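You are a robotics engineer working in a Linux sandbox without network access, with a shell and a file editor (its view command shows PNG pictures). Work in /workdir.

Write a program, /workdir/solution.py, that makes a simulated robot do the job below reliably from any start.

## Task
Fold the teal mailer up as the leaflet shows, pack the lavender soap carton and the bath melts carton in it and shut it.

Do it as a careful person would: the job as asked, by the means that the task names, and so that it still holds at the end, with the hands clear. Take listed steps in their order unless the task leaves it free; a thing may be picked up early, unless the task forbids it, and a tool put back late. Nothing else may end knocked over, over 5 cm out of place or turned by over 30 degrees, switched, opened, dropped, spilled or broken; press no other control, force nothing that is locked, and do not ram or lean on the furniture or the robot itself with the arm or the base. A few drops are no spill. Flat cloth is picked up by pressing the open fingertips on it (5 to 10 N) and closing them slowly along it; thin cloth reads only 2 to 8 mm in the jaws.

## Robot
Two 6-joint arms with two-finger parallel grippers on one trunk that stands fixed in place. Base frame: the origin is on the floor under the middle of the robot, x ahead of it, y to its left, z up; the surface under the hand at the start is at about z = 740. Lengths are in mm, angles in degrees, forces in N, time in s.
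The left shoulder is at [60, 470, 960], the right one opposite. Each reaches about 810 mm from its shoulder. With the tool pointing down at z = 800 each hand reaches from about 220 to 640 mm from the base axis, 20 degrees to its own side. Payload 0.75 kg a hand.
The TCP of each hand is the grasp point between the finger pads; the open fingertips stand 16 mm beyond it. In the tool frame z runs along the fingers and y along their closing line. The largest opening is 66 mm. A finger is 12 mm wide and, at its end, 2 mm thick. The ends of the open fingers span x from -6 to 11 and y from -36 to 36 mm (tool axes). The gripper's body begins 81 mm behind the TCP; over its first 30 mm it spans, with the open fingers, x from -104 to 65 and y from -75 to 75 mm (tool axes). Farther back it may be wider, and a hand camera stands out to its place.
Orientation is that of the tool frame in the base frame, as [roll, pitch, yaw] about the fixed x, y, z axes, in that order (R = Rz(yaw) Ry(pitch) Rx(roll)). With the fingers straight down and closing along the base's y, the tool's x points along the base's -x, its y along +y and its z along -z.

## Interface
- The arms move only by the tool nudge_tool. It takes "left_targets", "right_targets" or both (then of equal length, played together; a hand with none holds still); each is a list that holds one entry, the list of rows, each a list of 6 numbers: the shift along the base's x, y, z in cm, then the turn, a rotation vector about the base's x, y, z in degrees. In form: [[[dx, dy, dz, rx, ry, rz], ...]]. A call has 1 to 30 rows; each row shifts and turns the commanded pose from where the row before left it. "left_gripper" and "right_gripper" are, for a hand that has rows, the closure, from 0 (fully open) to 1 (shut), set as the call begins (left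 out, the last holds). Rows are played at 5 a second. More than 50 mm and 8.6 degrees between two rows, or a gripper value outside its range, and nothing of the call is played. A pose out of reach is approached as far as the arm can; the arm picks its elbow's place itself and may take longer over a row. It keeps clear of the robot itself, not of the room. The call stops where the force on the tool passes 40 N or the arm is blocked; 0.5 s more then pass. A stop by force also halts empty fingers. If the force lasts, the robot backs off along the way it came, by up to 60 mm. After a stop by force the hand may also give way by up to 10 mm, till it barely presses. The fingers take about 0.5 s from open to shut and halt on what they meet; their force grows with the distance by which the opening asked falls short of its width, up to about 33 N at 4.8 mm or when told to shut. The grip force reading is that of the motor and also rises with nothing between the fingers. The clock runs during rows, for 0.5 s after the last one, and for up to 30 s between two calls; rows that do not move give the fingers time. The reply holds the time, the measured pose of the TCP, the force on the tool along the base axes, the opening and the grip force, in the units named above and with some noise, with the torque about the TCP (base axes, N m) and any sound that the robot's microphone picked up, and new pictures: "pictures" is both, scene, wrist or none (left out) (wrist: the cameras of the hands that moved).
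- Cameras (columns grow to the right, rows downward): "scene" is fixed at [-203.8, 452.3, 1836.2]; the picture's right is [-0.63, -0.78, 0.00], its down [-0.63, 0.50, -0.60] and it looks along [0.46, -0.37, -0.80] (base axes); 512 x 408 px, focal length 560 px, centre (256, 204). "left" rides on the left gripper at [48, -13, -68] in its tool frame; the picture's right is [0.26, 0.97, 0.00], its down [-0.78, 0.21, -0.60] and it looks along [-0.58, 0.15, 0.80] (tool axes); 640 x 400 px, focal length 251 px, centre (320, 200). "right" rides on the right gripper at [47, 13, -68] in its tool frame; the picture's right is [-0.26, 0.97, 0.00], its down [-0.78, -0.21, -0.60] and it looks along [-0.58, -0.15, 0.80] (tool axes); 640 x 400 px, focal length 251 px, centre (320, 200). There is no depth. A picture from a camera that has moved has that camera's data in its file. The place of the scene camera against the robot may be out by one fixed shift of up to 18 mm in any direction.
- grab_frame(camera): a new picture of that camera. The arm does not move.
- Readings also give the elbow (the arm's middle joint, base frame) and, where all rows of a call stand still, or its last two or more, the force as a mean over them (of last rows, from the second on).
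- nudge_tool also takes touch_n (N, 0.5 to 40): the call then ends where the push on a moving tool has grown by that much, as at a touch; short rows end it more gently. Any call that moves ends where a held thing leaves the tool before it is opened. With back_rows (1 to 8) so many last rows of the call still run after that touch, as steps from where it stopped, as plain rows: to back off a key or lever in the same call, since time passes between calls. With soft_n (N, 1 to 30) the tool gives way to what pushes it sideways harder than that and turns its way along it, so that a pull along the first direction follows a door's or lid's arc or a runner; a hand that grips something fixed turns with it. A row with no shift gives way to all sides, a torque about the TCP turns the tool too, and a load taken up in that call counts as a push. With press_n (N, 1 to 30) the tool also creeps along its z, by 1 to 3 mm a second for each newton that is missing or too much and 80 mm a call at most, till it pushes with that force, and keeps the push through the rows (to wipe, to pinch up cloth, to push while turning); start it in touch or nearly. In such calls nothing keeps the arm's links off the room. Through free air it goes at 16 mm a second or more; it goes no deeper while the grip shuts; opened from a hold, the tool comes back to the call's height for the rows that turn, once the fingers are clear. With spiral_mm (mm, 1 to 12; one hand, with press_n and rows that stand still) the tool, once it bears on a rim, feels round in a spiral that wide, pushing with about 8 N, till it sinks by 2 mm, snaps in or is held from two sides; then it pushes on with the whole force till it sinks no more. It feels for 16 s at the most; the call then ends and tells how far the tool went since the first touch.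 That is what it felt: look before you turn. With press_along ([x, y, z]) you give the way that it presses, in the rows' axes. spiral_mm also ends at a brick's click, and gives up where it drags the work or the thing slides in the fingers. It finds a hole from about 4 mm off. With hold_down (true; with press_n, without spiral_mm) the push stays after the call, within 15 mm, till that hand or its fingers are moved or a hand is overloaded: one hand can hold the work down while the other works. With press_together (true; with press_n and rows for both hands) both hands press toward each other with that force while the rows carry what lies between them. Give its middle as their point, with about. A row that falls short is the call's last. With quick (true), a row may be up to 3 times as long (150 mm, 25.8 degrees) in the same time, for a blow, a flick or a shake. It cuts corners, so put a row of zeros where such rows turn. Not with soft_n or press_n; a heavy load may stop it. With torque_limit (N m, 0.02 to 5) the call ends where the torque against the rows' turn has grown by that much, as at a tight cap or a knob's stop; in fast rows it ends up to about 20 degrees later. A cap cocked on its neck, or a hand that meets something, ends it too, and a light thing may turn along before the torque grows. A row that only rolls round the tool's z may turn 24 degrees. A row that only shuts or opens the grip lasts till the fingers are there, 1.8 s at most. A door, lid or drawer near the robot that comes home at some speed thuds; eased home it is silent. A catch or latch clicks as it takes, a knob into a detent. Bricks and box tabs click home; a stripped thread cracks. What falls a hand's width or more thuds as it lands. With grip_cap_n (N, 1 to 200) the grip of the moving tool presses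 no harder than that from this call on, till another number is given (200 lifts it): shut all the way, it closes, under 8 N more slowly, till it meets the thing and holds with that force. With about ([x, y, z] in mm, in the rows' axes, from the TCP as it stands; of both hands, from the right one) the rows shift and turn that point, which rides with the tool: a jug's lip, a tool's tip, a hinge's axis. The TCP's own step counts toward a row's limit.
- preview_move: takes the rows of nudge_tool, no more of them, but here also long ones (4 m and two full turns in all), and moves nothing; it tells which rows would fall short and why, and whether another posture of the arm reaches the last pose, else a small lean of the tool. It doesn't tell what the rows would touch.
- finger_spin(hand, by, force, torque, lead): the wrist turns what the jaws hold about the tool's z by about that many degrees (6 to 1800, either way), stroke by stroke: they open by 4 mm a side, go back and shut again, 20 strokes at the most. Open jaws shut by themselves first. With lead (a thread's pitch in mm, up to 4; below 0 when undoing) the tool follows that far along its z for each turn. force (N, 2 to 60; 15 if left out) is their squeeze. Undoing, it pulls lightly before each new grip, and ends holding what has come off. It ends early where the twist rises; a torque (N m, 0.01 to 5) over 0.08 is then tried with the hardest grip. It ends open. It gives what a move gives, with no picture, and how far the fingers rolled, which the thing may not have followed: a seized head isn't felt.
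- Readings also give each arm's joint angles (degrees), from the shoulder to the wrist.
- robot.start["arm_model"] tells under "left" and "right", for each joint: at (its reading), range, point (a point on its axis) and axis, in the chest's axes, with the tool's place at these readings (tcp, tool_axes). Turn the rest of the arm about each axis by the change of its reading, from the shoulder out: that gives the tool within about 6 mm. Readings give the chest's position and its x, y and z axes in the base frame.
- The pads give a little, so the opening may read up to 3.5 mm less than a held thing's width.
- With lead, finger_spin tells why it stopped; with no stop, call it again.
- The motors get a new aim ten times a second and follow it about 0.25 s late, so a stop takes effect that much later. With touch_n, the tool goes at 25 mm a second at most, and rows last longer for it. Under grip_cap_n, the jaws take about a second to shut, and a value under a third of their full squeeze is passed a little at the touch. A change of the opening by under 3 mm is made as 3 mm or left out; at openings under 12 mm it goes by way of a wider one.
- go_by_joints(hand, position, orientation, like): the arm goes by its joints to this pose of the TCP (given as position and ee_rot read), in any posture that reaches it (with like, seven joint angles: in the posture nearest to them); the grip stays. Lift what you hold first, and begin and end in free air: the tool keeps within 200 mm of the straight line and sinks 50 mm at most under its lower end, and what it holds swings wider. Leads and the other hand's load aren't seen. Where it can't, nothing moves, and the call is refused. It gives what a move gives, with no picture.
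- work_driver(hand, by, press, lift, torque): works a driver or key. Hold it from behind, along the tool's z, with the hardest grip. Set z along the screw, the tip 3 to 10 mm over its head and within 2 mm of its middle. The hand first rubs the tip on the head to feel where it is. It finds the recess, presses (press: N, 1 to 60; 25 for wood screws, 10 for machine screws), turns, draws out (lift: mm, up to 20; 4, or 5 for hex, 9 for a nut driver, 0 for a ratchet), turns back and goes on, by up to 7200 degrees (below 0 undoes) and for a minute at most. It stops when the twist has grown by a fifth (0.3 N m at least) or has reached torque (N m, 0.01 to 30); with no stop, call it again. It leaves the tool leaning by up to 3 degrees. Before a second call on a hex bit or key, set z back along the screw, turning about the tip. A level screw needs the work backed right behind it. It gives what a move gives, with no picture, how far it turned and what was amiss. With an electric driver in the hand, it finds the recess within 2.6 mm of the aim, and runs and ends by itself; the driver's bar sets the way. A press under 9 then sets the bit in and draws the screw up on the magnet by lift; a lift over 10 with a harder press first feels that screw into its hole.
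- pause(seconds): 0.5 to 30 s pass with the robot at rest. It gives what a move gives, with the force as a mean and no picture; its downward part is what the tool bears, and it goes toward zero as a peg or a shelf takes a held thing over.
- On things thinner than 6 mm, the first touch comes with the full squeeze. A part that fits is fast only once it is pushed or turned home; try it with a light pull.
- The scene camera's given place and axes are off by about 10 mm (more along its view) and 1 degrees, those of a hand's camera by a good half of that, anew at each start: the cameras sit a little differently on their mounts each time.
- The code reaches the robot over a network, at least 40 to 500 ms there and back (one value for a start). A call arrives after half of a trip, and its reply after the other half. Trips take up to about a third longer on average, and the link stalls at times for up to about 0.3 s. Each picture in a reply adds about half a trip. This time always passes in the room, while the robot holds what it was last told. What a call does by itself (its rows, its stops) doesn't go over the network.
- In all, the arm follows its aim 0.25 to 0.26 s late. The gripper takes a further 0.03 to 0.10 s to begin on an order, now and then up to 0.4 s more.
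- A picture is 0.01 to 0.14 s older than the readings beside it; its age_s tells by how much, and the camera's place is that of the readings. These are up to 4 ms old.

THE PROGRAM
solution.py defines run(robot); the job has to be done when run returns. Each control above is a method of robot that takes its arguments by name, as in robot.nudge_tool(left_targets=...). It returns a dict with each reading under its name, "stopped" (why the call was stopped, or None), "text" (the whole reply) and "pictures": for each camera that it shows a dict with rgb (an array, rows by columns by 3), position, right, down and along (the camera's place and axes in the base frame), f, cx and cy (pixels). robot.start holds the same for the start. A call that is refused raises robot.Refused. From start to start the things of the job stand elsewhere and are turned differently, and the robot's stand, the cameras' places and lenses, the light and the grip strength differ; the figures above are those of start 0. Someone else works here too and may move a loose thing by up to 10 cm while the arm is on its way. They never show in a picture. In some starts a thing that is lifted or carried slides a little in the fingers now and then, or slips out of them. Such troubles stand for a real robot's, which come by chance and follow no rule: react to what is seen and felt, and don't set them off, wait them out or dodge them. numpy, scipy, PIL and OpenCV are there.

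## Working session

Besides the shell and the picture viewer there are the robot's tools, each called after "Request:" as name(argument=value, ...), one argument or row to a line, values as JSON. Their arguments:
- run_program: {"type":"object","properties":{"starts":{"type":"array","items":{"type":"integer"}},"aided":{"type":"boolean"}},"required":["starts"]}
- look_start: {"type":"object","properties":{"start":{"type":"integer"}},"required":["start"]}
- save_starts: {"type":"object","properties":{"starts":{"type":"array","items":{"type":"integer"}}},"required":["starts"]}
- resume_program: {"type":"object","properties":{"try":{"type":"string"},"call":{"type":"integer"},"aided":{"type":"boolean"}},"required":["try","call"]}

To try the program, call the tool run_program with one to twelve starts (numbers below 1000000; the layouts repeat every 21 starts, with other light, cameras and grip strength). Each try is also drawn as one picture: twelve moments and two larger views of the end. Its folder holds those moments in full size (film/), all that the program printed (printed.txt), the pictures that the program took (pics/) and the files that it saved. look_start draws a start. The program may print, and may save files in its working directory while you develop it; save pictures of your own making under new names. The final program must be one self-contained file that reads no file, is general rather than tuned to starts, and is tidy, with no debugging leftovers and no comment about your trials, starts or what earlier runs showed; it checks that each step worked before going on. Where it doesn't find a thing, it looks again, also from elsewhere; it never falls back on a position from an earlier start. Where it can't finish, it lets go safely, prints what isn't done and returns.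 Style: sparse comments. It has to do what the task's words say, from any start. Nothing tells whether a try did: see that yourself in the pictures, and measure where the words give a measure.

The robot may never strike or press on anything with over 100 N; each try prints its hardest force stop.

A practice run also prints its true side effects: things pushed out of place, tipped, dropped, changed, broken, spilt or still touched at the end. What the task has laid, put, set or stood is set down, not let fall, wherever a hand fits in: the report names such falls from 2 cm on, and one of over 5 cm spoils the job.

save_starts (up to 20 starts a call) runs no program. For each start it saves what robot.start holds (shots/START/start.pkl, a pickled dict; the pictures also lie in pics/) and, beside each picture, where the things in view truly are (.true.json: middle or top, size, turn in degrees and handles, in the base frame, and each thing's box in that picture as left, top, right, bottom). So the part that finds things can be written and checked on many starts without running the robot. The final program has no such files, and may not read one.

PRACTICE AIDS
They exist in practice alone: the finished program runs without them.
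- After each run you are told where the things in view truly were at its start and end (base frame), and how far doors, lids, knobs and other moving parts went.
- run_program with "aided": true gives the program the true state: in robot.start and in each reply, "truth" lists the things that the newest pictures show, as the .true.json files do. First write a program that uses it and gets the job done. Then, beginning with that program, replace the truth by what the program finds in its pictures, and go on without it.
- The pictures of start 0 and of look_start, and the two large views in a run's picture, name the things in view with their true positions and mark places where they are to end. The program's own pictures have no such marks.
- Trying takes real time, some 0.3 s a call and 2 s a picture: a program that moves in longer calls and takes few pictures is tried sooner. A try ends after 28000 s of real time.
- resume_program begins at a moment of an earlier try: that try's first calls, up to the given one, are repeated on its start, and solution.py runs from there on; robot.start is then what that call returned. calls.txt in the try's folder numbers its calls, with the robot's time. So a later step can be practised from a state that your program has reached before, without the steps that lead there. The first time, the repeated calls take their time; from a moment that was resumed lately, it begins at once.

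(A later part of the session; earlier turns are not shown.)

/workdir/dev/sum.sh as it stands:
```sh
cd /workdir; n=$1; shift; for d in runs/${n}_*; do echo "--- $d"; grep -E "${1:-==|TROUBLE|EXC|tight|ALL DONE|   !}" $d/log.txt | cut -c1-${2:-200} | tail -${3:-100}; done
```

Request:
run_program(
  starts=[0,5,7,9],
  aided=true,
)

```text
start 0: the program ran to its end; ended at 1222 s after 600 calls; force stops 0; side effects: none; picture: runs/079_start0/film.png
truly, at the start (base frame, mm): teal mailer middle [256.0, 21.0, 741.0], turned -76.0 degrees; lavender soap carton middle [407.0, 252.0, 749.0], turned 133.0 degrees; teal mailer inside top [260.0, 22.0, 743.0], turned -76.0 degrees; bath melts carton middle [447.0, -205.0, 749.0], turned -151.0 degrees; teal mailer left lid wing middle [399.0, 166.0, 741.0], turned to 0.0 degrees (shut 90.0, open 0.0); teal mailer left back ear middle [311.0, 154.0, 741.0], turned to 0.0 degrees (shut 90.0, open 0.0); teal mailer lid middle [425.0, 64.0, 741.0], turned to -0.0 degrees (shut 90.0, open 0.0); teal mailer left wall top middle [216.0, 176.0, 741.0], turned to 0.0 degrees (shut 90.0, open 0.0); teal mailer left outer wall middle [225.0, 142.0, 741.0], turned to -0.0 degrees (shut 90.0, open 0.0); teal mailer back wall middle [341.0, 43.0, 741.0], turned to -0.0 degrees (shut 90.0, open 0.0); teal mailer left inner wall middle [208.0, 209.0, 741.0], turned to 0.0 degrees (shut 90.0, open 0.0); teal mailer right wall top middle [295.0, -134.0, 741.0], turned to 0.0 degrees (shut 90.0, open 0.0); teal mailer right inner wall middle [303.0, -167.0, 741.0], turned to 0.0 degrees (shut 90.0, open 0.0); teal mailer tuck flap middle [505.0, 84.0, 741.0], turned to -0.0 degrees (shut 90.0, open 0.0); teal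 mailer right outer wall middle [286.0, -100.0, 741.0], turned to -0.0 degrees (shut 90.0, open 0.0); teal mailer right back ear middle [368.0, -69.0, 741.0], turned to 0.0 degrees (shut 90.0, open 0.0)
truly, at the end (base frame, mm): teal mailer middle [403.0, -7.0, 741.0], turned -84.0 degrees; lavender soap carton middle [354.0, 408.0, 749.0], turned -50.0 degrees; teal mailer inside top [407.0, -7.0, 743.0], turned -84.0 degrees; bath melts carton middle [350.0, -409.0, 749.0], turned -129.0 degrees; teal mailer left inner wall middle [387.0, 150.0, 817.0], turned to 19.4 degrees (shut 90.0, open 0.0); teal mailer left lid wing middle [452.0, 104.0, 860.0], turned to 0.0 degrees (shut 90.0, open 0.0); teal mailer right lid wing middle [471.0, -105.0, 860.0], turned to 6.1 degrees (shut 90.0, open 0.0); teal mailer tuck flap middle [465.0, 0.0, 942.0], turned to 0.4 degrees (shut 90.0, open 0.0); teal mailer right wall top middle [413.0, -97.0, 805.0], turned to 87.6 degrees (shut 90.0, open 0.0); teal mailer left wall top middle [388.0, 134.0, 787.0], turned to 1.3 degrees (shut 90.0, open 0.0); teal mailer right front ear middle [381.0, -100.0, 772.0], turned to 89.5 degrees (shut 90.0, open 0.0); teal mailer left front ear middle [362.0, 81.0, 772.0], turned to 84.9 degrees (shut 90.0, open 0.0); teal mailer right outer wall middle [413.0, -100.0, 773.0], turned to 89.6 degrees (shut 90.0, open 0.0); teal mailer right inner wall middle [412.0, -93.0, 774.0], turned to 91.7 degrees (shut 90.0, open 0.0); teal mailer left outer wall middle [391.0, 109.0, 763.0], turned to 43.0 degrees (shut 90.0, open 0.0); teal mailer lid middle [463.0, -1.0, 859.0], turned to 0.3 degrees (shut 90.0, open 0.0)
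truly, parts that move: teal mailer left lid wing turns from 90 (shut) to 0 (open) degrees: 0 at the start, 0 to 0 on the way, 0 at the end; teal mailer left back ear turns from 90 (shut) to 0 (open) degrees: 0 at the start, -30.3 to 140 on the way, 84 at the end; teal mailer lid turns from 90 (shut) to 0 (open) degrees: -0 at the start, -0.7 to 13.6 on the way, 0.3 at the end; teal mailer left wall top turns from 90 (shut) to 0 (open) degrees: 0 at the start, -0.1 to 14 on the way, 1.3 at the end; teal mailer left outer wall turns from 90 (shut) to 0 (open) degrees: -0 at the start, -0 to 86.3 on the way, 43 at the end; teal mailer back wall turns from 90 (shut) to 0 (open) degrees: -0 at the start, -0 to 148.8 on the way, 88.2 at the end; teal mailer left inner wall turns from 90 (shut) to 0 (open) degrees: 0 at the start, 0 to 39.3 on the way, 19.4 at the end; teal mailer right wall top turns from 90 (shut) to 0 (open) degrees: 0 at the start, -0.1 to 98 on the way, 87.6 at the end

start 5: the program ran to its end; ended at 989 s after 551 calls; force stops 2, the hardest at 40 N; side effects: none; picture: runs/079_start5/film.png
truly, at the start (base frame, mm): teal mailer middle [316.0, -83.0, 741.0], turned -93.0 degrees; lavender soap carton middle [471.0, 272.0, 749.0], turned 158.0 degrees; teal mailer inside top [320.0, -84.0, 743.0], turned -93.0 degrees; bath melts carton middle [479.0, -293.0, 749.0], turned 49.0 degrees; teal mailer left inner wall middle [327.0, 110.0, 741.0], turned to 0.0 degrees (shut 90.0, open 0.0); teal mailer left wall top middle [325.0, 76.0, 741.0], turned to 0.0 degrees (shut 90.0, open 0.0); teal mailer left outer wall middle [323.0, 41.0, 741.0], turned to -0.0 degrees (shut 90.0, open 0.0); teal mailer left front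 ear middle [236.0, 36.0, 741.0], turned to -0.0 degrees (shut 90.0, open 0.0); teal mailer left back ear middle [409.0, 27.0, 741.0], turned to 0.0 degrees (shut 90.0, open 0.0); teal mailer right wall top middle [307.0, -243.0, 741.0], turned to 0.0 degrees (shut 90.0, open 0.0); teal mailer right inner wall middle [305.0, -277.0, 741.0], turned to 0.0 degrees (shut 90.0, open 0.0); teal mailer right outer wall middle [309.0, -208.0, 741.0], turned to -0.0 degrees (shut 90.0, open 0.0); teal mailer left lid wing middle [496.0, 12.0, 741.0], turned to 0.0 degrees (shut 90.0, open 0.0); teal mailer right back ear middle [396.0, -203.0, 741.0], turned to 0.0 degrees (shut 90.0, open 0.0); teal mailer front wall middle [228.0, -78.0, 741.0], turned to 0.0 degrees (shut 90.0, open 0.0); teal mailer back wall middle [404.0, -88.0, 741.0], turned to -0.0 degrees (shut 90.0, open 0.0)
truly, at the end (base frame, mm): teal mailer middle [407.0, 18.0, 741.0], turned -87.0 degrees; lavender soap carton middle [346.0, 410.0, 749.0], turned -50.0 degrees; teal mailer inside top [411.0, 18.0, 743.0], turned -87.0 degrees; teal mailer left lid wing middle [464.0, 127.0, 860.0], turned to 0.0 degrees (shut 90.0, open 0.0); teal mailer tuck flap middle [475.0, 22.0, 942.0], turned to -0.3 degrees (shut 90.0, open 0.0); teal mailer right inner wall middle [413.0, -92.0, 821.0], turned to 6.8 degrees (shut 90.0, open 0.0); teal mailer right lid wing middle [476.0, -83.0, 860.0], turned to 1.3 degrees (shut 90.0, open 0.0); teal mailer right wall top middle [414.0, -113.0, 794.0], turned to 69.8 degrees (shut 90.0, open 0.0); teal mailer left front ear middle [366.0, 109.0, 774.0], turned to 83.3 degrees (shut 90.0, open 0.0); teal mailer lid middle [471.0, 22.0, 859.0], turned to 1.0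 degrees (shut 90.0, open 0.0); teal mailer right front ear middle [377.0, -77.0, 774.0], turned to 82.2 degrees (shut 90.0, open 0.0); teal mailer left back ear middle [435.0, 112.0, 773.0], turned to 83.8 degrees (shut 90.0, open 0.0); teal mailer right outer wall middle [413.0, -95.0, 766.0], turned to 51.1 degrees (shut 90.0, open 0.0); teal mailer left wall top middle [397.0, 178.0, 742.0], turned to 0.1 degrees (shut 90.0, open 0.0); teal mailer left inner wall middle [395.0, 212.0, 742.0], turned to 0.2 degrees (shut 90.0, open 0.0); teal mailer left outer wall middle [399.0, 143.0, 742.0], turned to 0.1 degrees (shut 90.0, open 0.0)
truly, parts that move: teal mailer left inner wall turns from 90 (shut) to 0 (open) degrees: 0 at the start, 0 to 0.2 on the way, 0.2 at the end; teal mailer left wall top turns from 90 (shut) to 0 (open) degrees: 0 at the start, -0.1 to 0.8 on the way, 0.1 at the end; teal mailer left outer wall turns from 90 (shut) to 0 (open) degrees: -0 at the start, -0 to 1.5 on the way, 0.1 at the end; teal mailer left front ear turns from 90 (shut) to 0 (open) degrees: -0 at the start, -28.3 to 142.5 on the way, 83.3 at the end; teal mailer left back ear turns from 90 (shut) to 0 (open) degrees: 0 at the start, -37.9 to 143.5 on the way, 83.8 at the end; teal mailer right wall top turns from 90 (shut) to 0 (open) degrees: 0 at the start, -0.1 to 129.9 on the way, 69.8 at the end; teal mailer right inner wall turns from 90 (shut) to 0 (open) degrees: 0 at the start, -33 to 119.3 on the way, 6.8 at the end; teal mailer right outer wall turns from 90 (shut) to 0 (open) degrees: -0 at the start, -0 to 91.6 on the way, 51.1 at the end

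start 7: the program ran to its end; ended at 924 s after 475 calls; force stops 0; side effects: none; picture: runs/079_start7/film.png
truly, at the start (base frame, mm): teal mailer middle [300.0, -89.0, 741.0], turned -62.0 degrees; lavender soap carton middle [533.0, 170.0, 749.0], turned 22.0 degrees; teal mailer inside top [304.0, -87.0, 743.0], turned -62.0 degrees; bath melts carton middle [594.0, -296.0, 749.0], turned -92.0 degrees; teal mailer right inner wall middle [391.0, -260.0, 741.0], turned to 0.0 degrees (shut 90.0, open 0.0); teal mailer right wall top middle [375.0, -230.0, 741.0], turned to 0.0 degrees (shut 90.0, open 0.0); teal mailer left back ear middle [323.0, 53.0, 741.0], turned to 0.0 degrees (shut 90.0, open 0.0); teal mailer right outer wall middle [359.0, -199.0, 741.0], turned to -0.0 degrees (shut 90.0, open 0.0); teal mailer left lid wing middle [405.0, 86.0, 741.0], turned to 0.0 degrees (shut 90.0, open 0.0); teal mailer right back ear middle [431.0, -150.0, 741.0], turned to 0.0 degrees (shut 90.0, open 0.0); teal mailer left wall top middle [226.0, 52.0, 741.0], turned to 0.0 degrees (shut 90.0, open 0.0); teal mailer left outer wall middle [242.0, 22.0, 741.0], turned to -0.0 degrees (shut 90.0, open 0.0); teal mailer left inner wall middle [209.0, 83.0, 741.0], turned to 0.0 degrees (shut 90.0, open 0.0); teal mailer right front ear middle [278.0, -231.0, 741.0], turned to -0.0 degrees (shut 90.0, open 0.0); teal mailer back wall middle [378.0, -47.0, 741.0], turned to -0.0 degrees (shut 90.0, open 0.0); teal mailer lid middle [455.0, -7.0, 741.0], turned to -0.0 degrees (shut 90.0, open 0.0)
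truly, at the end (base frame, mm): teal mailer middle [409.0, 12.0, 741.0], turned -86.0 degrees; lavender soap carton middle [351.0, 411.0, 749.0], turned 130.0 degrees; teal mailer inside top [413.0, 12.0, 743.0], turned -86.0 degrees; bath melts carton middle [354.0, -412.0, 749.0], turned -130.0 degrees; teal mailer left lid wing middle [464.0, 121.0, 860.0], turned to 0.0 degrees (shut 90.0, open 0.0); teal mailer right inner wall middle [419.0, -150.0, 814.0], turned to 18.6 degrees (shut 90.0, open 0.0); teal mailer tuck flap middle [473.0, 16.0, 942.0], turned to 1.1 degrees (shut 90.0, open 0.0); teal mailer right lid wing middle [477.0, -89.0, 860.0], turned to 1.3 degrees (shut 90.0, open 0.0); teal mailer right wall top middle [418.0, -132.0, 785.0], turned to 1.2 degrees (shut 90.0, open 0.0); teal mailer left front ear middle [367.0, 102.0, 774.0], turned to 82.2 degrees (shut 90.0, open 0.0); teal mailer lid middle [471.0, 16.0, 859.0], turned to 1.0 degrees (shut 90.0, open 0.0); teal mailer right front ear middle [380.0, -83.0, 774.0], turned to 84.2 degrees (shut 90.0, open 0.0); teal mailer left back ear middle [436.0, 107.0, 773.0], turned to 82.8 degrees (shut 90.0, open 0.0); teal mailer right outer wall middle [417.0, -105.0, 762.0], turned to 40.5 degrees (shut 90.0, open 0.0); teal mailer left inner wall middle [396.0, 205.0, 742.0], turned to 0.1 degrees (shut 90.0, open 0.0); teal mailer left wall top middle [398.0, 171.0, 742.0], turned to -0.1 degrees (shut 90.0, open 0.0)
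truly, parts that move: teal mailer right inner wall turns from 90 (shut) to 0 (open) degrees: 0 at the start, 0 to 38.5 on the way, 18.6 at the end; teal mailer right wall top turns from 90 (shut) to 0 (open) degrees: 0 at the start, -0.1 to 14.3 on the way, 1.2 at the end; teal mailer left back ear turns from 90 (shut) to 0 (open) degrees: 0 at the start, -30.2 to 141.7 on the way, 82.8 at the end; teal mailer right outer wall turns from 90 (shut) to 0 (open) degrees: -0 at the start, -0 to 84.9 on the way, 40.5 at the end; teal mailer left lid wing turns from 90 (shut) to 0 (open) degrees: 0 at the start, 0 to 0 on the way, 0 at the end; teal mailer right back ear turns from 90 (shut) to 0 (open) degrees: 0 at the start, -30.2 to 139.2 on the way, 81.8 at the end; teal mailer left wall top turns from 90 (shut) to 0 (open) degrees: 0 at the start, -0.1 to 0.6 on the way, -0.1 at the end; teal mailer left outer wall turns from 90 (shut) to 0 (open) degrees: -0 at the start, -0 to 1.4 on the way, 0.1 at the end

start 9: the program ran to its end; ended at 876 s after 465 calls; force stops 0; side effects: none; picture: runs/079_start9/film.png
truly, at the start (base frame, mm): teal mailer middle [296.0, 6.0, 741.0], turned -123.0 degrees; lavender soap carton middle [341.0, 318.0, 749.0], turned 131.0 degrees; teal mailer inside top [300.0, 4.0, 743.0], turned -123.0 degrees; bath melts carton middle [338.0, -290.0, 749.0], turned -126.0 degrees; teal mailer left outer wall middle [365.0, 111.0, 741.0], turned to -0.0 degrees (shut 90.0, open 0.0); teal mailer left front ear middle [287.0, 150.0, 741.0], turned to -0.0 degrees (shut 90.0, open 0.0); teal mailer left wall top middle [384.0, 140.0, 741.0], turned to 0.0 degrees (shut 90.0, open 0.0); teal mailer left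 inner wall middle [403.0, 168.0, 741.0], turned to 0.0 degrees (shut 90.0, open 0.0); teal mailer left back ear middle [432.0, 55.0, 741.0], turned to 0.0 degrees (shut 90.0, open 0.0); teal mailer right back ear middle [306.0, -138.0, 741.0], turned to 0.0 degrees (shut 90.0, open 0.0); teal mailer front wall middle [223.0, 54.0, 741.0], turned to 0.0 degrees (shut 90.0, open 0.0); teal mailer right lid wing middle [385.0, -178.0, 741.0], turned to 0.0 degrees (shut 90.0, open 0.0); teal mailer right outer wall middle [228.0, -98.0, 741.0], turned to -0.0 degrees (shut 90.0, open 0.0); teal mailer back wall middle [370.0, -42.0, 741.0], turned to -0.0 degrees (shut 90.0, open 0.0); teal mailer lid middle [442.0, -90.0, 741.0], turned to -0.0 degrees (shut 90.0, open 0.0); teal mailer left lid wing middle [500.0, -2.0, 741.0], turned to 0.0 degrees (shut 90.0, open 0.0)
truly, at the end (base frame, mm): teal mailer middle [400.0, 4.0, 741.0], turned -87.0 degrees; lavender soap carton middle [350.0, 412.0, 749.0], turned 129.0 degrees; teal mailer inside top [404.0, 4.0, 743.0], turned -87.0 degrees; bath melts carton middle [347.0, -411.0, 749.0], turned -130.0 degrees; teal mailer left lid wing middle [454.0, 112.0, 860.0], turned to 0.0 degrees (shut 90.0, open 0.0); teal mailer right lid wing middle [461.0, -98.0, 860.0], turned to 7.8 degrees (shut 90.0, open 0.0); teal mailer right inner wall middle [407.0, -159.0, 813.0], turned to 15.5 degrees (shut 90.0, open 0.0); teal mailer tuck flap middle [460.0, 7.0, 942.0], turned to -0.3 degrees (shut 90.0, open 0.0); teal mailer right wall top middle [406.0, -140.0, 784.0], turned to 3.8 degrees (shut 90.0, open 0.0); teal mailer left front ear middle [363.0, 95.0, 773.0], turned to 84.0 degrees (shut 90.0, open 0.0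); teal mailer right front ear middle [371.0, -90.0, 773.0], turned to 84.4 degrees (shut 90.0, open 0.0); teal mailer lid middle [459.0, 7.0, 859.0], turned to 1.0 degrees (shut 90.0, open 0.0); teal mailer left back ear middle [428.0, 99.0, 772.0], turned to 81.5 degrees (shut 90.0, open 0.0); teal mailer right outer wall middle [405.0, -114.0, 762.0], turned to 39.3 degrees (shut 90.0, open 0.0); teal mailer left inner wall middle [391.0, 198.0, 742.0], turned to 0.1 degrees (shut 90.0, open 0.0); teal mailer left wall top middle [393.0, 164.0, 742.0], turned to -0.1 degrees (shut 90.0, open 0.0)
truly, parts that move: teal mailer left outer wall turns from 90 (shut) to 0 (open) degrees: -0 at the start, -0 to 1.4 on the way, 0 at the end; teal mailer left front ear turns from 90 (shut) to 0 (open) degrees: -0 at the start, -49 to 143.5 on the way, 84 at the end; teal mailer left wall top turns from 90 (shut) to 0 (open) degrees: 0 at the start, -0.1 to 0.5 on the way, -0.1 at the end; teal mailer left inner wall turns from 90 (shut) to 0 (open) degrees: 0 at the start, 0 to 0.1 on the way, 0.1 at the end; teal mailer left back ear turns from 90 (shut) to 0 (open) degrees: 0 at the start, -40.7 to 140 on the way, 81.5 at the end; teal mailer right back ear turns from 90 (shut) to 0 (open) degrees: 0 at the start, -40.7 to 139.1 on the way, 83.3 at the end; teal mailer front wall turns from 90 (shut) to 0 (open) degrees: 0 at the start, 0 to 152.4 on the way, 87.7 at the end; teal mailer right lid wing turns from 90 (shut) to 0 (open) degrees: 0 at the start, 0 to 23 on the way, 7.8 at the end
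```

```bash
cd /workdir; tail -42 runs/078_start11/log.txt | cut -c1-170; sh dev/sum.sh 079 'TROUBLE|EXC|tight|ALL DONE|   !' 200 8
```

```text
   loc 3 [ 0.9 -0.1 -0.1] 58,153,150 mis 11,12 LT=90(81) LI=90(100)
#910 1845s pinched 1.9 r:e3,1,1 F-3,-2,0 | 412,-2 -90.0   
#912 1858s turned r:e-1,1,1 F-3,-1,2 | 413,-1 -89.0  RLW=-8 TF=127 
   loc 4 [ 1.1 -0.3 -0.2] 60,156,197 mis 12,11 T=70(73) LI=90(99) RW=-0
#922 1881s round r:e-2,-2,-4 F7,1,-3 | 412,-1 -90.0  BW=91 L=4 RLW=15 
#923 1882s round r:e-1,-3,-2 F5,-1,-2 | 412,-1 -90.0  RLW=36 
#924 1883s round r:e1,-3,-2 F5,-2,-3 | 412,-1 -90.0 1 L=6 RLW=59 
#925 1884s round r:e0,-2,-2 F3,-1,-2 | 412,-1 -90.0 1 RLW=95 
#926 1885s round r:e4,-1,4 F-3,-4,2 | 412,-1 -90.0  L=-2 RLW=126 TF=73 
#927 1886s round r:e7,-3,4 F-5,-4,1 | 412,-1 -90.0  RLW=140 
#928 1888s squeeze 31.2 r:e-2,0,-2 F5,2,0 | 413,-2 -89.0   
#929 1889s squeeze 22.0 r:e-1,-1,-1 F-3,-3,2 | 412,-1 -89.0  RLW=154 
#930 1890s squeeze 12.5 r:e0,-1,-1 F-3,-1,2 | 412,-1 -89.0  RLW=167 
#933 1900s half out r:e1,-2,-3 F3,2,-2 | 412,-1 -89.0  RLW=119 
   loc 5 [ 1.4 -0.3  0.4] 173,154,171 mis 14,19,16 T=71(73) RW=98(98)
#942 1919s == fold in the tuck flap and the right wing  | 413,-1 -90.0  BW=90 FW=90 LIW=98 LOW=90 LWT=81 RBE=90 RFE=90 RIW=92 RLW=98 ROW=90 RWT=88 TF=73 
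CK 942
#946 1933s wall 8.7 r:e2,1,1 F-3,-3,1 | 413,1 -90.0   
   loc 6 [ 1.1 -0.6 -0.2] 165,24,156 mis 14,13 
#953 1946s round l:e-1,1,-4 F6,-2,-2 | 414,0 -90.0  BW=91 LBE=90 LLW=14 L=5 
#954 1947s round l:e-2,-1,-3 F5,1,-1 | 414,0 -90.0 1 LLW=40 
#955 1948s round l:e1,1,-3 F5,1,-3 | 414,0 -90.0 1 LLW=63 
#956 1950s round l:e-5,-4,-3 F2,0,-2 | 414,0 -90.0  LFE=90 LLW=103 
#957 1951s round l:e0,-3,2 F-4,3,1 | 414,0 -90.0  LLW=128 
#958 1952s round l:e3,0,3 F-2,2,2 | 414,0 -90.0  LLW=138 L=-4 
#959 1953s squeeze 31.5 l:e-3,-2,-3 F5,-1,1 | 414,0 -91.0  LLW=141 
#960 1954s squeeze 19.4 l:e-2,-1,0 F-4,4,2 | 414,0 -91.0  LLW=157 
#961 1956s squeeze 12.2 l:e-1,-1,0 F-3,2,1 | 414,0 -91.0  LLW=168 L=-2 
#964 1965s half out l:e0,2,-3 F3,-2,-1 | 414,0 -91.0  LLW=119 
   loc 7 [ 1.8 -0.8  0.3] 171,156,180 mis 15,16,12 T=71(73) LW=101(98)
#973 1985s == fold in the tuck flap and the left wing  | 415,-1 -91.0  BW=90 FW=90 LBE=90 LFE=90 LIW=98 LLW=98 LOW=90 LWT=81 RIW=91 RLW=98 ROW=90 RWT=88 TF=73 
CK 973
TROUBLE shut the lid Failed('the mailer has moved')
   loc 8 [ 1.5 -0.6  0.2] 166,158,184 mis 16,18,12 L=1(-1) LW=102(98)
#981 2006s == shut the lid  | 415,-1 -91.0  BW=90 FW=90 LIW=98 LLW=98 LOW=90 LWT=81 RIW=91 RLW=98 ROW=90 RWT=88 TF=73 
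TROUBLE shut the lid Failed('the mailer has moved')
   loc 9 [ 1.6 -0.7  0.2] 168,161,185 mis 17,18,14 L=1(-1)
#989 2026s == shut the lid  | 415,-1 -91.0  BW=90 FW=90 LIW=98 LLW=98 LOW=90 LWT=81 RIW=91 RLW=98 ROW=90 RWT=88 TF=73 
TROUBLE shut the lid Failed('the mailer has moved')
   loc 10 [ 1.4 -0.8  0.1] 168,156,180 mis 18,17,14 L=1(-1)
#997 2047s == shut the lid  | 415,-1 -91.0  BW=90 FW=90 LIW=98 LLW=98 LOW=90 LWT=81 RIW=91 RLW=98 ROW=90 RWT=88 TF=73 
EXC Failed(Failed('the mailer has moved')) main:1681 do:1528 achieve_folds:1498 achieve:1678 achieve:1492
--- runs/079_start0
TROUBLE roll the right side wall Failed('the right arm cannot reach [ 413. -194.  803.] (4, [  30.   23.  113.   22.   33. -170.])')
   ! 468 stopped in row 1 (right hand): the held thing left the tool; the commanded pose is now the measured one
   ! 470 stopped in row 1 (right hand): the held thing left the tool; the commanded pose is now the measured one
   ! 474 heard: click, click
TROUBLE roll the left side wall Failed('the mailer does not look as it should')
TROUBLE roll the left side wall Failed('the mailer does not look as it should')
TROUBLE roll the left side wall Failed('the mailer does not look as it should')
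EXC Failed(Failed('the mailer does not look as it should')) main:1681 do:1523 achieve_folds:1498 achieve:1678 achieve:1492
--- runs/079_start5
   ! 449 stopped in row 1 (right hand): the held thing left the tool; the commanded pose is now the measured one
   ! 509 stopped in row 2 (right hand): the force on the tool passed its limit at 40 N (the readings are from after the stop); the commanded pose is now the measured one
TROUBLE roll the right side wall Failed('stopped in row 2 (right hand): the force on the tool passed its limit at 40 N (the readings are from after the stop); the commanded pose is now the measured on
   ! 540 stopped in row 2 (right hand): the force on the tool passed its limit at 40 N (the readings are from after the stop); the commanded pose is now the measured one
TROUBLE roll the right side wall Failed('stopped in row 2 (right hand): the force on the tool passed its limit at 40 N (the readings are from after the stop); the commanded pose is now the measured on
EXC Failed(Failed('stopped in row 2 (right hand): the force on the tool passed its limit at 40 N (the readings are from after the stop); the commanded pose is now the measured one')) main:1681 do:1523
--- runs/079_start7
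TROUBLE roll the right side wall Failed('the right arm cannot reach [ 414. -208.  833.]')
TROUBLE roll the right side wall Failed('the right arm cannot reach [ 413. -207.  833.]')
TROUBLE roll the right side wall Failed('the right arm cannot reach [ 413. -205.  831.]')
EXC Failed(Failed('the right arm cannot reach [ 413. -205.  831.]')) main:1681 do:1523 achieve_folds:1498 achieve:1678 achieve:1492
--- runs/079_start9
TROUBLE roll the right side wall Failed('the right arm cannot reach [ 405. -216.  832.]')
TROUBLE roll the right side wall Failed('the right arm cannot reach [ 405. -215.  832.]')
TROUBLE roll the right side wall Failed('the right arm cannot reach [ 404. -216.  829.]')
EXC Failed(Failed('the right arm cannot reach [ 404. -216.  829.]')) main:1681 do:1523 achieve_folds:1498 achieve:1678 achieve:1492
```

```bash
cd /workdir && awk '/== fold the right ears/{c++} c==1' runs/079_start5/log.txt | cut -c1-170 | head -75; echo; tail -22 runs/079_start0/log.txt | cut -c1-170
```

```text
#392 733s == fold the right ears in  | 403,1 -90.0  LBE=84 LFE=84 RBE=84 RFE=80 
CK 392
   loc 22 [-1.2  0.   0.2] 18,131,234 mis 0,0 F=90(78)
#406 755s nudge r:e5,-4,-1 F6,0,-1 | 402,1 -90.0  BW=92 L=9 RLW=13 
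   edge felt -2.3
#416 779s pried 44 slip 1.2 floor 1.4 r:e1,4,3 F-2,-7,4 | 403,2 -90.0  BW=90 RIW=39 RWT=12 
   loc 23 [-0.1  0.2  0.7] 14,166,230 mis 0,0 F=89(78) LW=-2(0) RT=4 RI=13
#424 794s low r:e0,0,0 F2,0,2 | 403,2 -90.0  RIW=19 
#425 796s up r:e0,0,0 F-1,-1,2 | 403,2 -90.0   
#426 796s up r:e0,-2,-1 F3,-1,-4 | 403,2 -90.0  RIW=20 ROW=8 
#427 798s up r:e0,-2,-3 F2,-1,-3 | 403,2 -90.0  RIW=23 ROW=23 RWT=5 
#428 799s up r:e1,-1,-2 F0,-1,-2 | 403,2 -90.0  ROW=44 
#429 800s up r:e1,0,0 F0,-1,-2 | 403,2 -90.0  BW=87 RBE=86 RFE=82 ROW=64 
#430 801s up r:e0,0,2 F-1,-4,0 | 403,2 -90.0  RBE=89 RFE=88 ROW=86 
#432 806s let go r:e-1,-1,2 F0,0,0 | 403,2 -90.0  RFE=80 RIW=19 
   loc 24 [-0.7  0.8  0.6] 14,171,248 mis 1,0 F=88(78) T=-1 LW=0(0) RO=43(43) RW=2
#438 818s over r:e0,0,2 F-3,-3,2 | 403,2 -90.0  RBE=87 RFE=84 RIW=23 ROW=72 RWT=4 
#439 819s over r:e1,1,2 F-3,-4,1 | 403,2 -90.0  RBE=90 RFE=90 ROW=90 
#440 820s over r:e1,0,1 F-2,-6,3 | 403,2 -90.0  RBE=97 RFE=92 RIW=33 RWT=13 
#441 822s over r:e1,0,0 F-1,-4,7 | 403,2 -90.0  BW=85 RBE=99 RIW=38 RWT=38 
#442 822s over r:e1,-2,-1 F1,-2,8 | 403,2 -90.0  RBE=90 RFE=94 RWT=59 
#443 823s roll 108 w29.2 r:e1,-3,3 F-4,-4,15 | 403,2 -90.0  FW=79 RBE=94 RFE=101 RWT=68 
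#444 824s roll 122 w26.8 r:e1,-3,7 F-6,-4,14 | 403,2 -90.0  RBE=108 RIW=43 
#445 825s roll 134 w31.0 r:e4,-4,2 F-2,-2,4 | 403,2 -90.0  RBE=89 RFE=89 RIW=69 ROW=88 
#446 826s roll 143 w37.2 r:e4,-3,2 F-2,-2,3 | 403,2 -90.0  RIW=77 
#447 827s roll 150 w37.0 r:e3,-2,3 F-3,-2,3 | 403,2 -90.0  RIW=83 
#448 829s shut w26.5 r:e4,-1,4 F-3,-5,4 | 403,2 -90.0  RIW=95 RWT=66 
   ! 449 stopped in row 1 (right hand): the held thing left the tool; the commanded pose is now the measured one
#450 832s shut w16.5 r:e5,-1,3 F0,-2,4 | 404,3 -89.0  RIW=109 ROW=90 RWT=62 
#453 835s pinched w9.0 r:e0,0,-2 F2,2,0 | 404,3 -89.0  FW=82 RIW=117 
#454 837s drawn w9.2 r:e0,-1,-2 F1,2,8 | 404,3 -89.0   
#455 838s drawn w9.2 r:e0,0,-3 F2,1,10 | 404,3 -89.0   
#457 841s loose w12.0 r:e-1,0,-4 F1,1,0 | 404,3 -89.0  RIW=115 
#460 845s pinched w8.5 r:e0,0,0 F-1,0,0 | 404,3 -89.0  RIW=119 RWT=61 
#461 847s drawn w9.0 r:e1,0,-1 F1,1,16 | 404,3 -89.0   
#462 848s drawn w9.0 r:e1,-1,0 F1,0,16 | 404,3 -89.0  RIW=117 RWT=63 
#464 851s loose w11.8 r:e0,0,-1 F2,3,-1 | 404,3 -89.0   
#467 855s pinched w8.2 r:e-1,0,-2 F0,0,0 | 404,3 -89.0  RIW=119 RWT=60 
#468 857s drawn w8.2 r:e0,-1,4 F-3,-3,26 | 404,3 -89.0   
#469 858s drawn w8.5 r:e0,-1,10 F-6,-7,31 | 404,3 -89.0  RIW=118 RWT=62 
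#471 861s loose w12.5 r:e-1,0,9 F0,0,0 | 404,3 -89.0  RIW=115 
#478 870s seated 0 r:e0,-1,0 F2,0,17 | 404,3 -89.0  RBE=84 RFE=81 RIW=78 ROW=49 RWT=39 
   loc 25 [ 1.7 -0.7  0.7] 143,140,178 mis 1,1,1 RO=49(49) RT=90(37) RI=23(71)
#487 889s == roll the right side wall  | 403,4 -89.0  LBE=84 LFE=83 RBE=84 RFE=80 RIW=71 ROW=49 RWT=37 
   loc 26 [ 0.4 -0.5  0.3] 10,122,201 mis 1,0 
#498 909s nudge r:e7,-5,0 F6,2,0 | 401,3 -90.0  BW=91 L=11 RBE=87 
#502 924s over r:e8,-1,22 F-13,-16,30 | 403,7 -89.0  BW=88 RBE=84 RFE=84 RIW=32 ROW=44 RWT=84 
#503 925s over r:e10,-5,13 F-8,-14,16 | 404,8 -88.0  RFE=98 RIW=-3 ROW=51 RWT=114 
#504 926s over r:e10,5,18 F-4,-7,16 | 404,8 -88.0  RBE=87 RFE=103 RIW=-16 ROW=72 
#505 927s over r:e9,9,19 F-4,-7,16 | 404,8 -88.0  FW=83 RBE=91 RFE=110 RIW=-14 ROW=86 RWT=101 
#506 928s roll 122 w34.2 r:e8,14,25 F-4,-1,20 | 404,8 -88.0  RBE=89 RFE=108 RIW=-10 RWT=98 
#507 929s roll 134 w30.5 r:e8,13,27 F-5,-2,22 | 404,8 -88.0  RFE=107 
#508 930s roll 143 w37.5 r:e8,14,41 F-14,-11,36 | 404,8 -88.0  RBE=103 RIW=-13 RWT=101 
   ! 509 stopped in row 2 (right hand): the force on the tool passed its limit at 40 N (the readings are from after the stop); the commanded pose is now the measured one
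TROUBLE roll the right side wall Failed('stopped in row 2 (right hand): the force on the tool passed its limit at 40 N (the readings are from after the stop); the command
   loc 27 [ 0.7 -0.1  0.5] 147,153,155 mis 2,2,1 T=-0(-0) RO=51(51) RT=90(60) RI=-14(18)
#520 945s == roll the right side wall  | 404,11 -88.0  LBE=84 LFE=83 RBE=84 RFE=82 RIW=18 ROW=51 RWT=60 
   loc 28 [0.  0.4 0.1] 13,127,211 mis 2,0 
#534 968s over r:e6,3,22 F-10,-14,27 | 405,12 -88.0  RBE=88 RFE=94 RIW=-6 ROW=47 RWT=118 
#535 969s over r:e10,-7,11 F-9,-16,16 | 406,13 -87.0  BW=87 RBE=102 RFE=102 RIW=-14 ROW=50 RWT=124 
#536 970s over r:e10,-6,13 F-6,-12,17 | 406,14 -87.0  RBE=105 RFE=105 RIW=-28 ROW=60 RWT=130 
#537 971s over r:e9,1,17 F-5,-9,17 | 406,14 -87.0  RBE=119 RFE=116 RIW=-33 ROW=78 RWT=122 
#538 972s roll 122 w34.2 r:e8,7,24 F-5,-3,22 | 406,14 -87.0  RBE=111 RFE=110 RIW=-26 ROW=82 RWT=111 
#539 973s roll 134 w31.0 r:e8,7,26 F-6,-6,24 | 406,14 -87.0   
   ! 540 stopped in row 2 (right hand): the force on the tool passed its limit at 40 N (the readings are from after the stop); the commanded pose is now the measured one
TROUBLE roll the right side wall Failed('stopped in row 2 (right hand): the force on the tool passed its limit at 40 N (the readings are from after the stop); the command
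   loc 29 [-0.4  0.6  0.7] 153,190,187 mis 1,2,1 RO=49(51) RT=90(70) RI=-12(7)
#551 989s == roll the right side wall  | 407,18 -87.0  LBE=84 LFE=83 RFE=82 RIW=7 ROW=51 RWT=70 
EXC Failed(Failed('stopped in row 2 (right hand): the force on the tool passed its limit at 40 N (the readings are from after the stop); the commanded pose is now the mea

TROUBLE roll the left side wall Failed('the mailer does not look as it should')
   loc 37 [ 2.  -0.6 -0. ] 148,178,237 mis 2,1,0 LO=-1(0) LT=0(-0) LI=1(0)
#545 1115s == roll the left side wall  | 402,0 -85.0  FW=89 LBE=82 LFE=82 RBE=90 RFE=90 RIW=92 RLW=6 ROW=90 RWT=88 
   loc 38 [ 1.8 -1.6 -0.1] 142,5,209 mis 1,0 
   edge felt -1.1
#563 1153s pried 44 slip 1.3 floor 0.9 l:e2,-2,1 F-3,9,6 | 403,-1 -84.0  LIW=39 LWT=11 
   loc 39 [ 2.1 -2.1 -0.1] 147,2,209 mis 2,0 LT=4 LI=15
#573 1174s low l:e-1,0,1 F1,-1,-2 | 403,-1 -84.0  LIW=19 
#574 1175s up l:e0,0,2 F-2,1,2 | 403,-1 -84.0   
#575 1176s up l:e0,3,0 F2,-1,-4 | 403,-1 -84.0  LOW=9 
#576 1178s up l:e-1,4,-1 F1,0,-4 | 403,-1 -84.0  LIW=21 LOW=24 LWT=4 
#577 1179s up l:e0,2,-1 F0,2,-3 | 403,-1 -84.0  LBE=84 LFE=85 LIW=24 LOW=44 LWT=5 
#578 1181s up l:e-1,3,0 F0,2,-2 | 403,-1 -84.0  LBE=87 LFE=87 LOW=63 
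#579 1182s up l:e-1,1,1 F-2,4,2 | 403,-1 -84.0  LBE=89 LFE=89 LOW=86 
#581 1187s let go l:e0,0,0 F0,0,2 | 403,-1 -84.0  LBE=84 LFE=85 LIW=20 
   loc 40 [ 2.  -2.3  0.1] 25,0,27 mis 2,0 LO=42(44)
   loc 41 [ 1.8 -2.1 -0.2] 30,2,32 mis 3,0 LO=41(44)
   loc 42 [ 1.3 -1.3 -0. ] 17,0,35 mis 2,0 LO=42(44) LW=-11(0)
TROUBLE roll the left side wall Failed('the mailer does not look as it should')
   loc 43 [ 1.7 -1.2  0.3] 188,179,210 mis 2,1,0 LO=42(43) LT=4(1) LI=17(19) RW=4(6)
#600 1220s == roll the left side wall  | 403,-7 -84.0  FW=89 LBE=84 LFE=85 LIW=19 LOW=43 RFE=90 RIW=92 RLW=6 ROW=90 RWT=88 
EXC Failed(Failed('the mailer does not look as it should')) main:1681 do:1523 achieve_folds:1498 achieve:1678 achieve:1492
```

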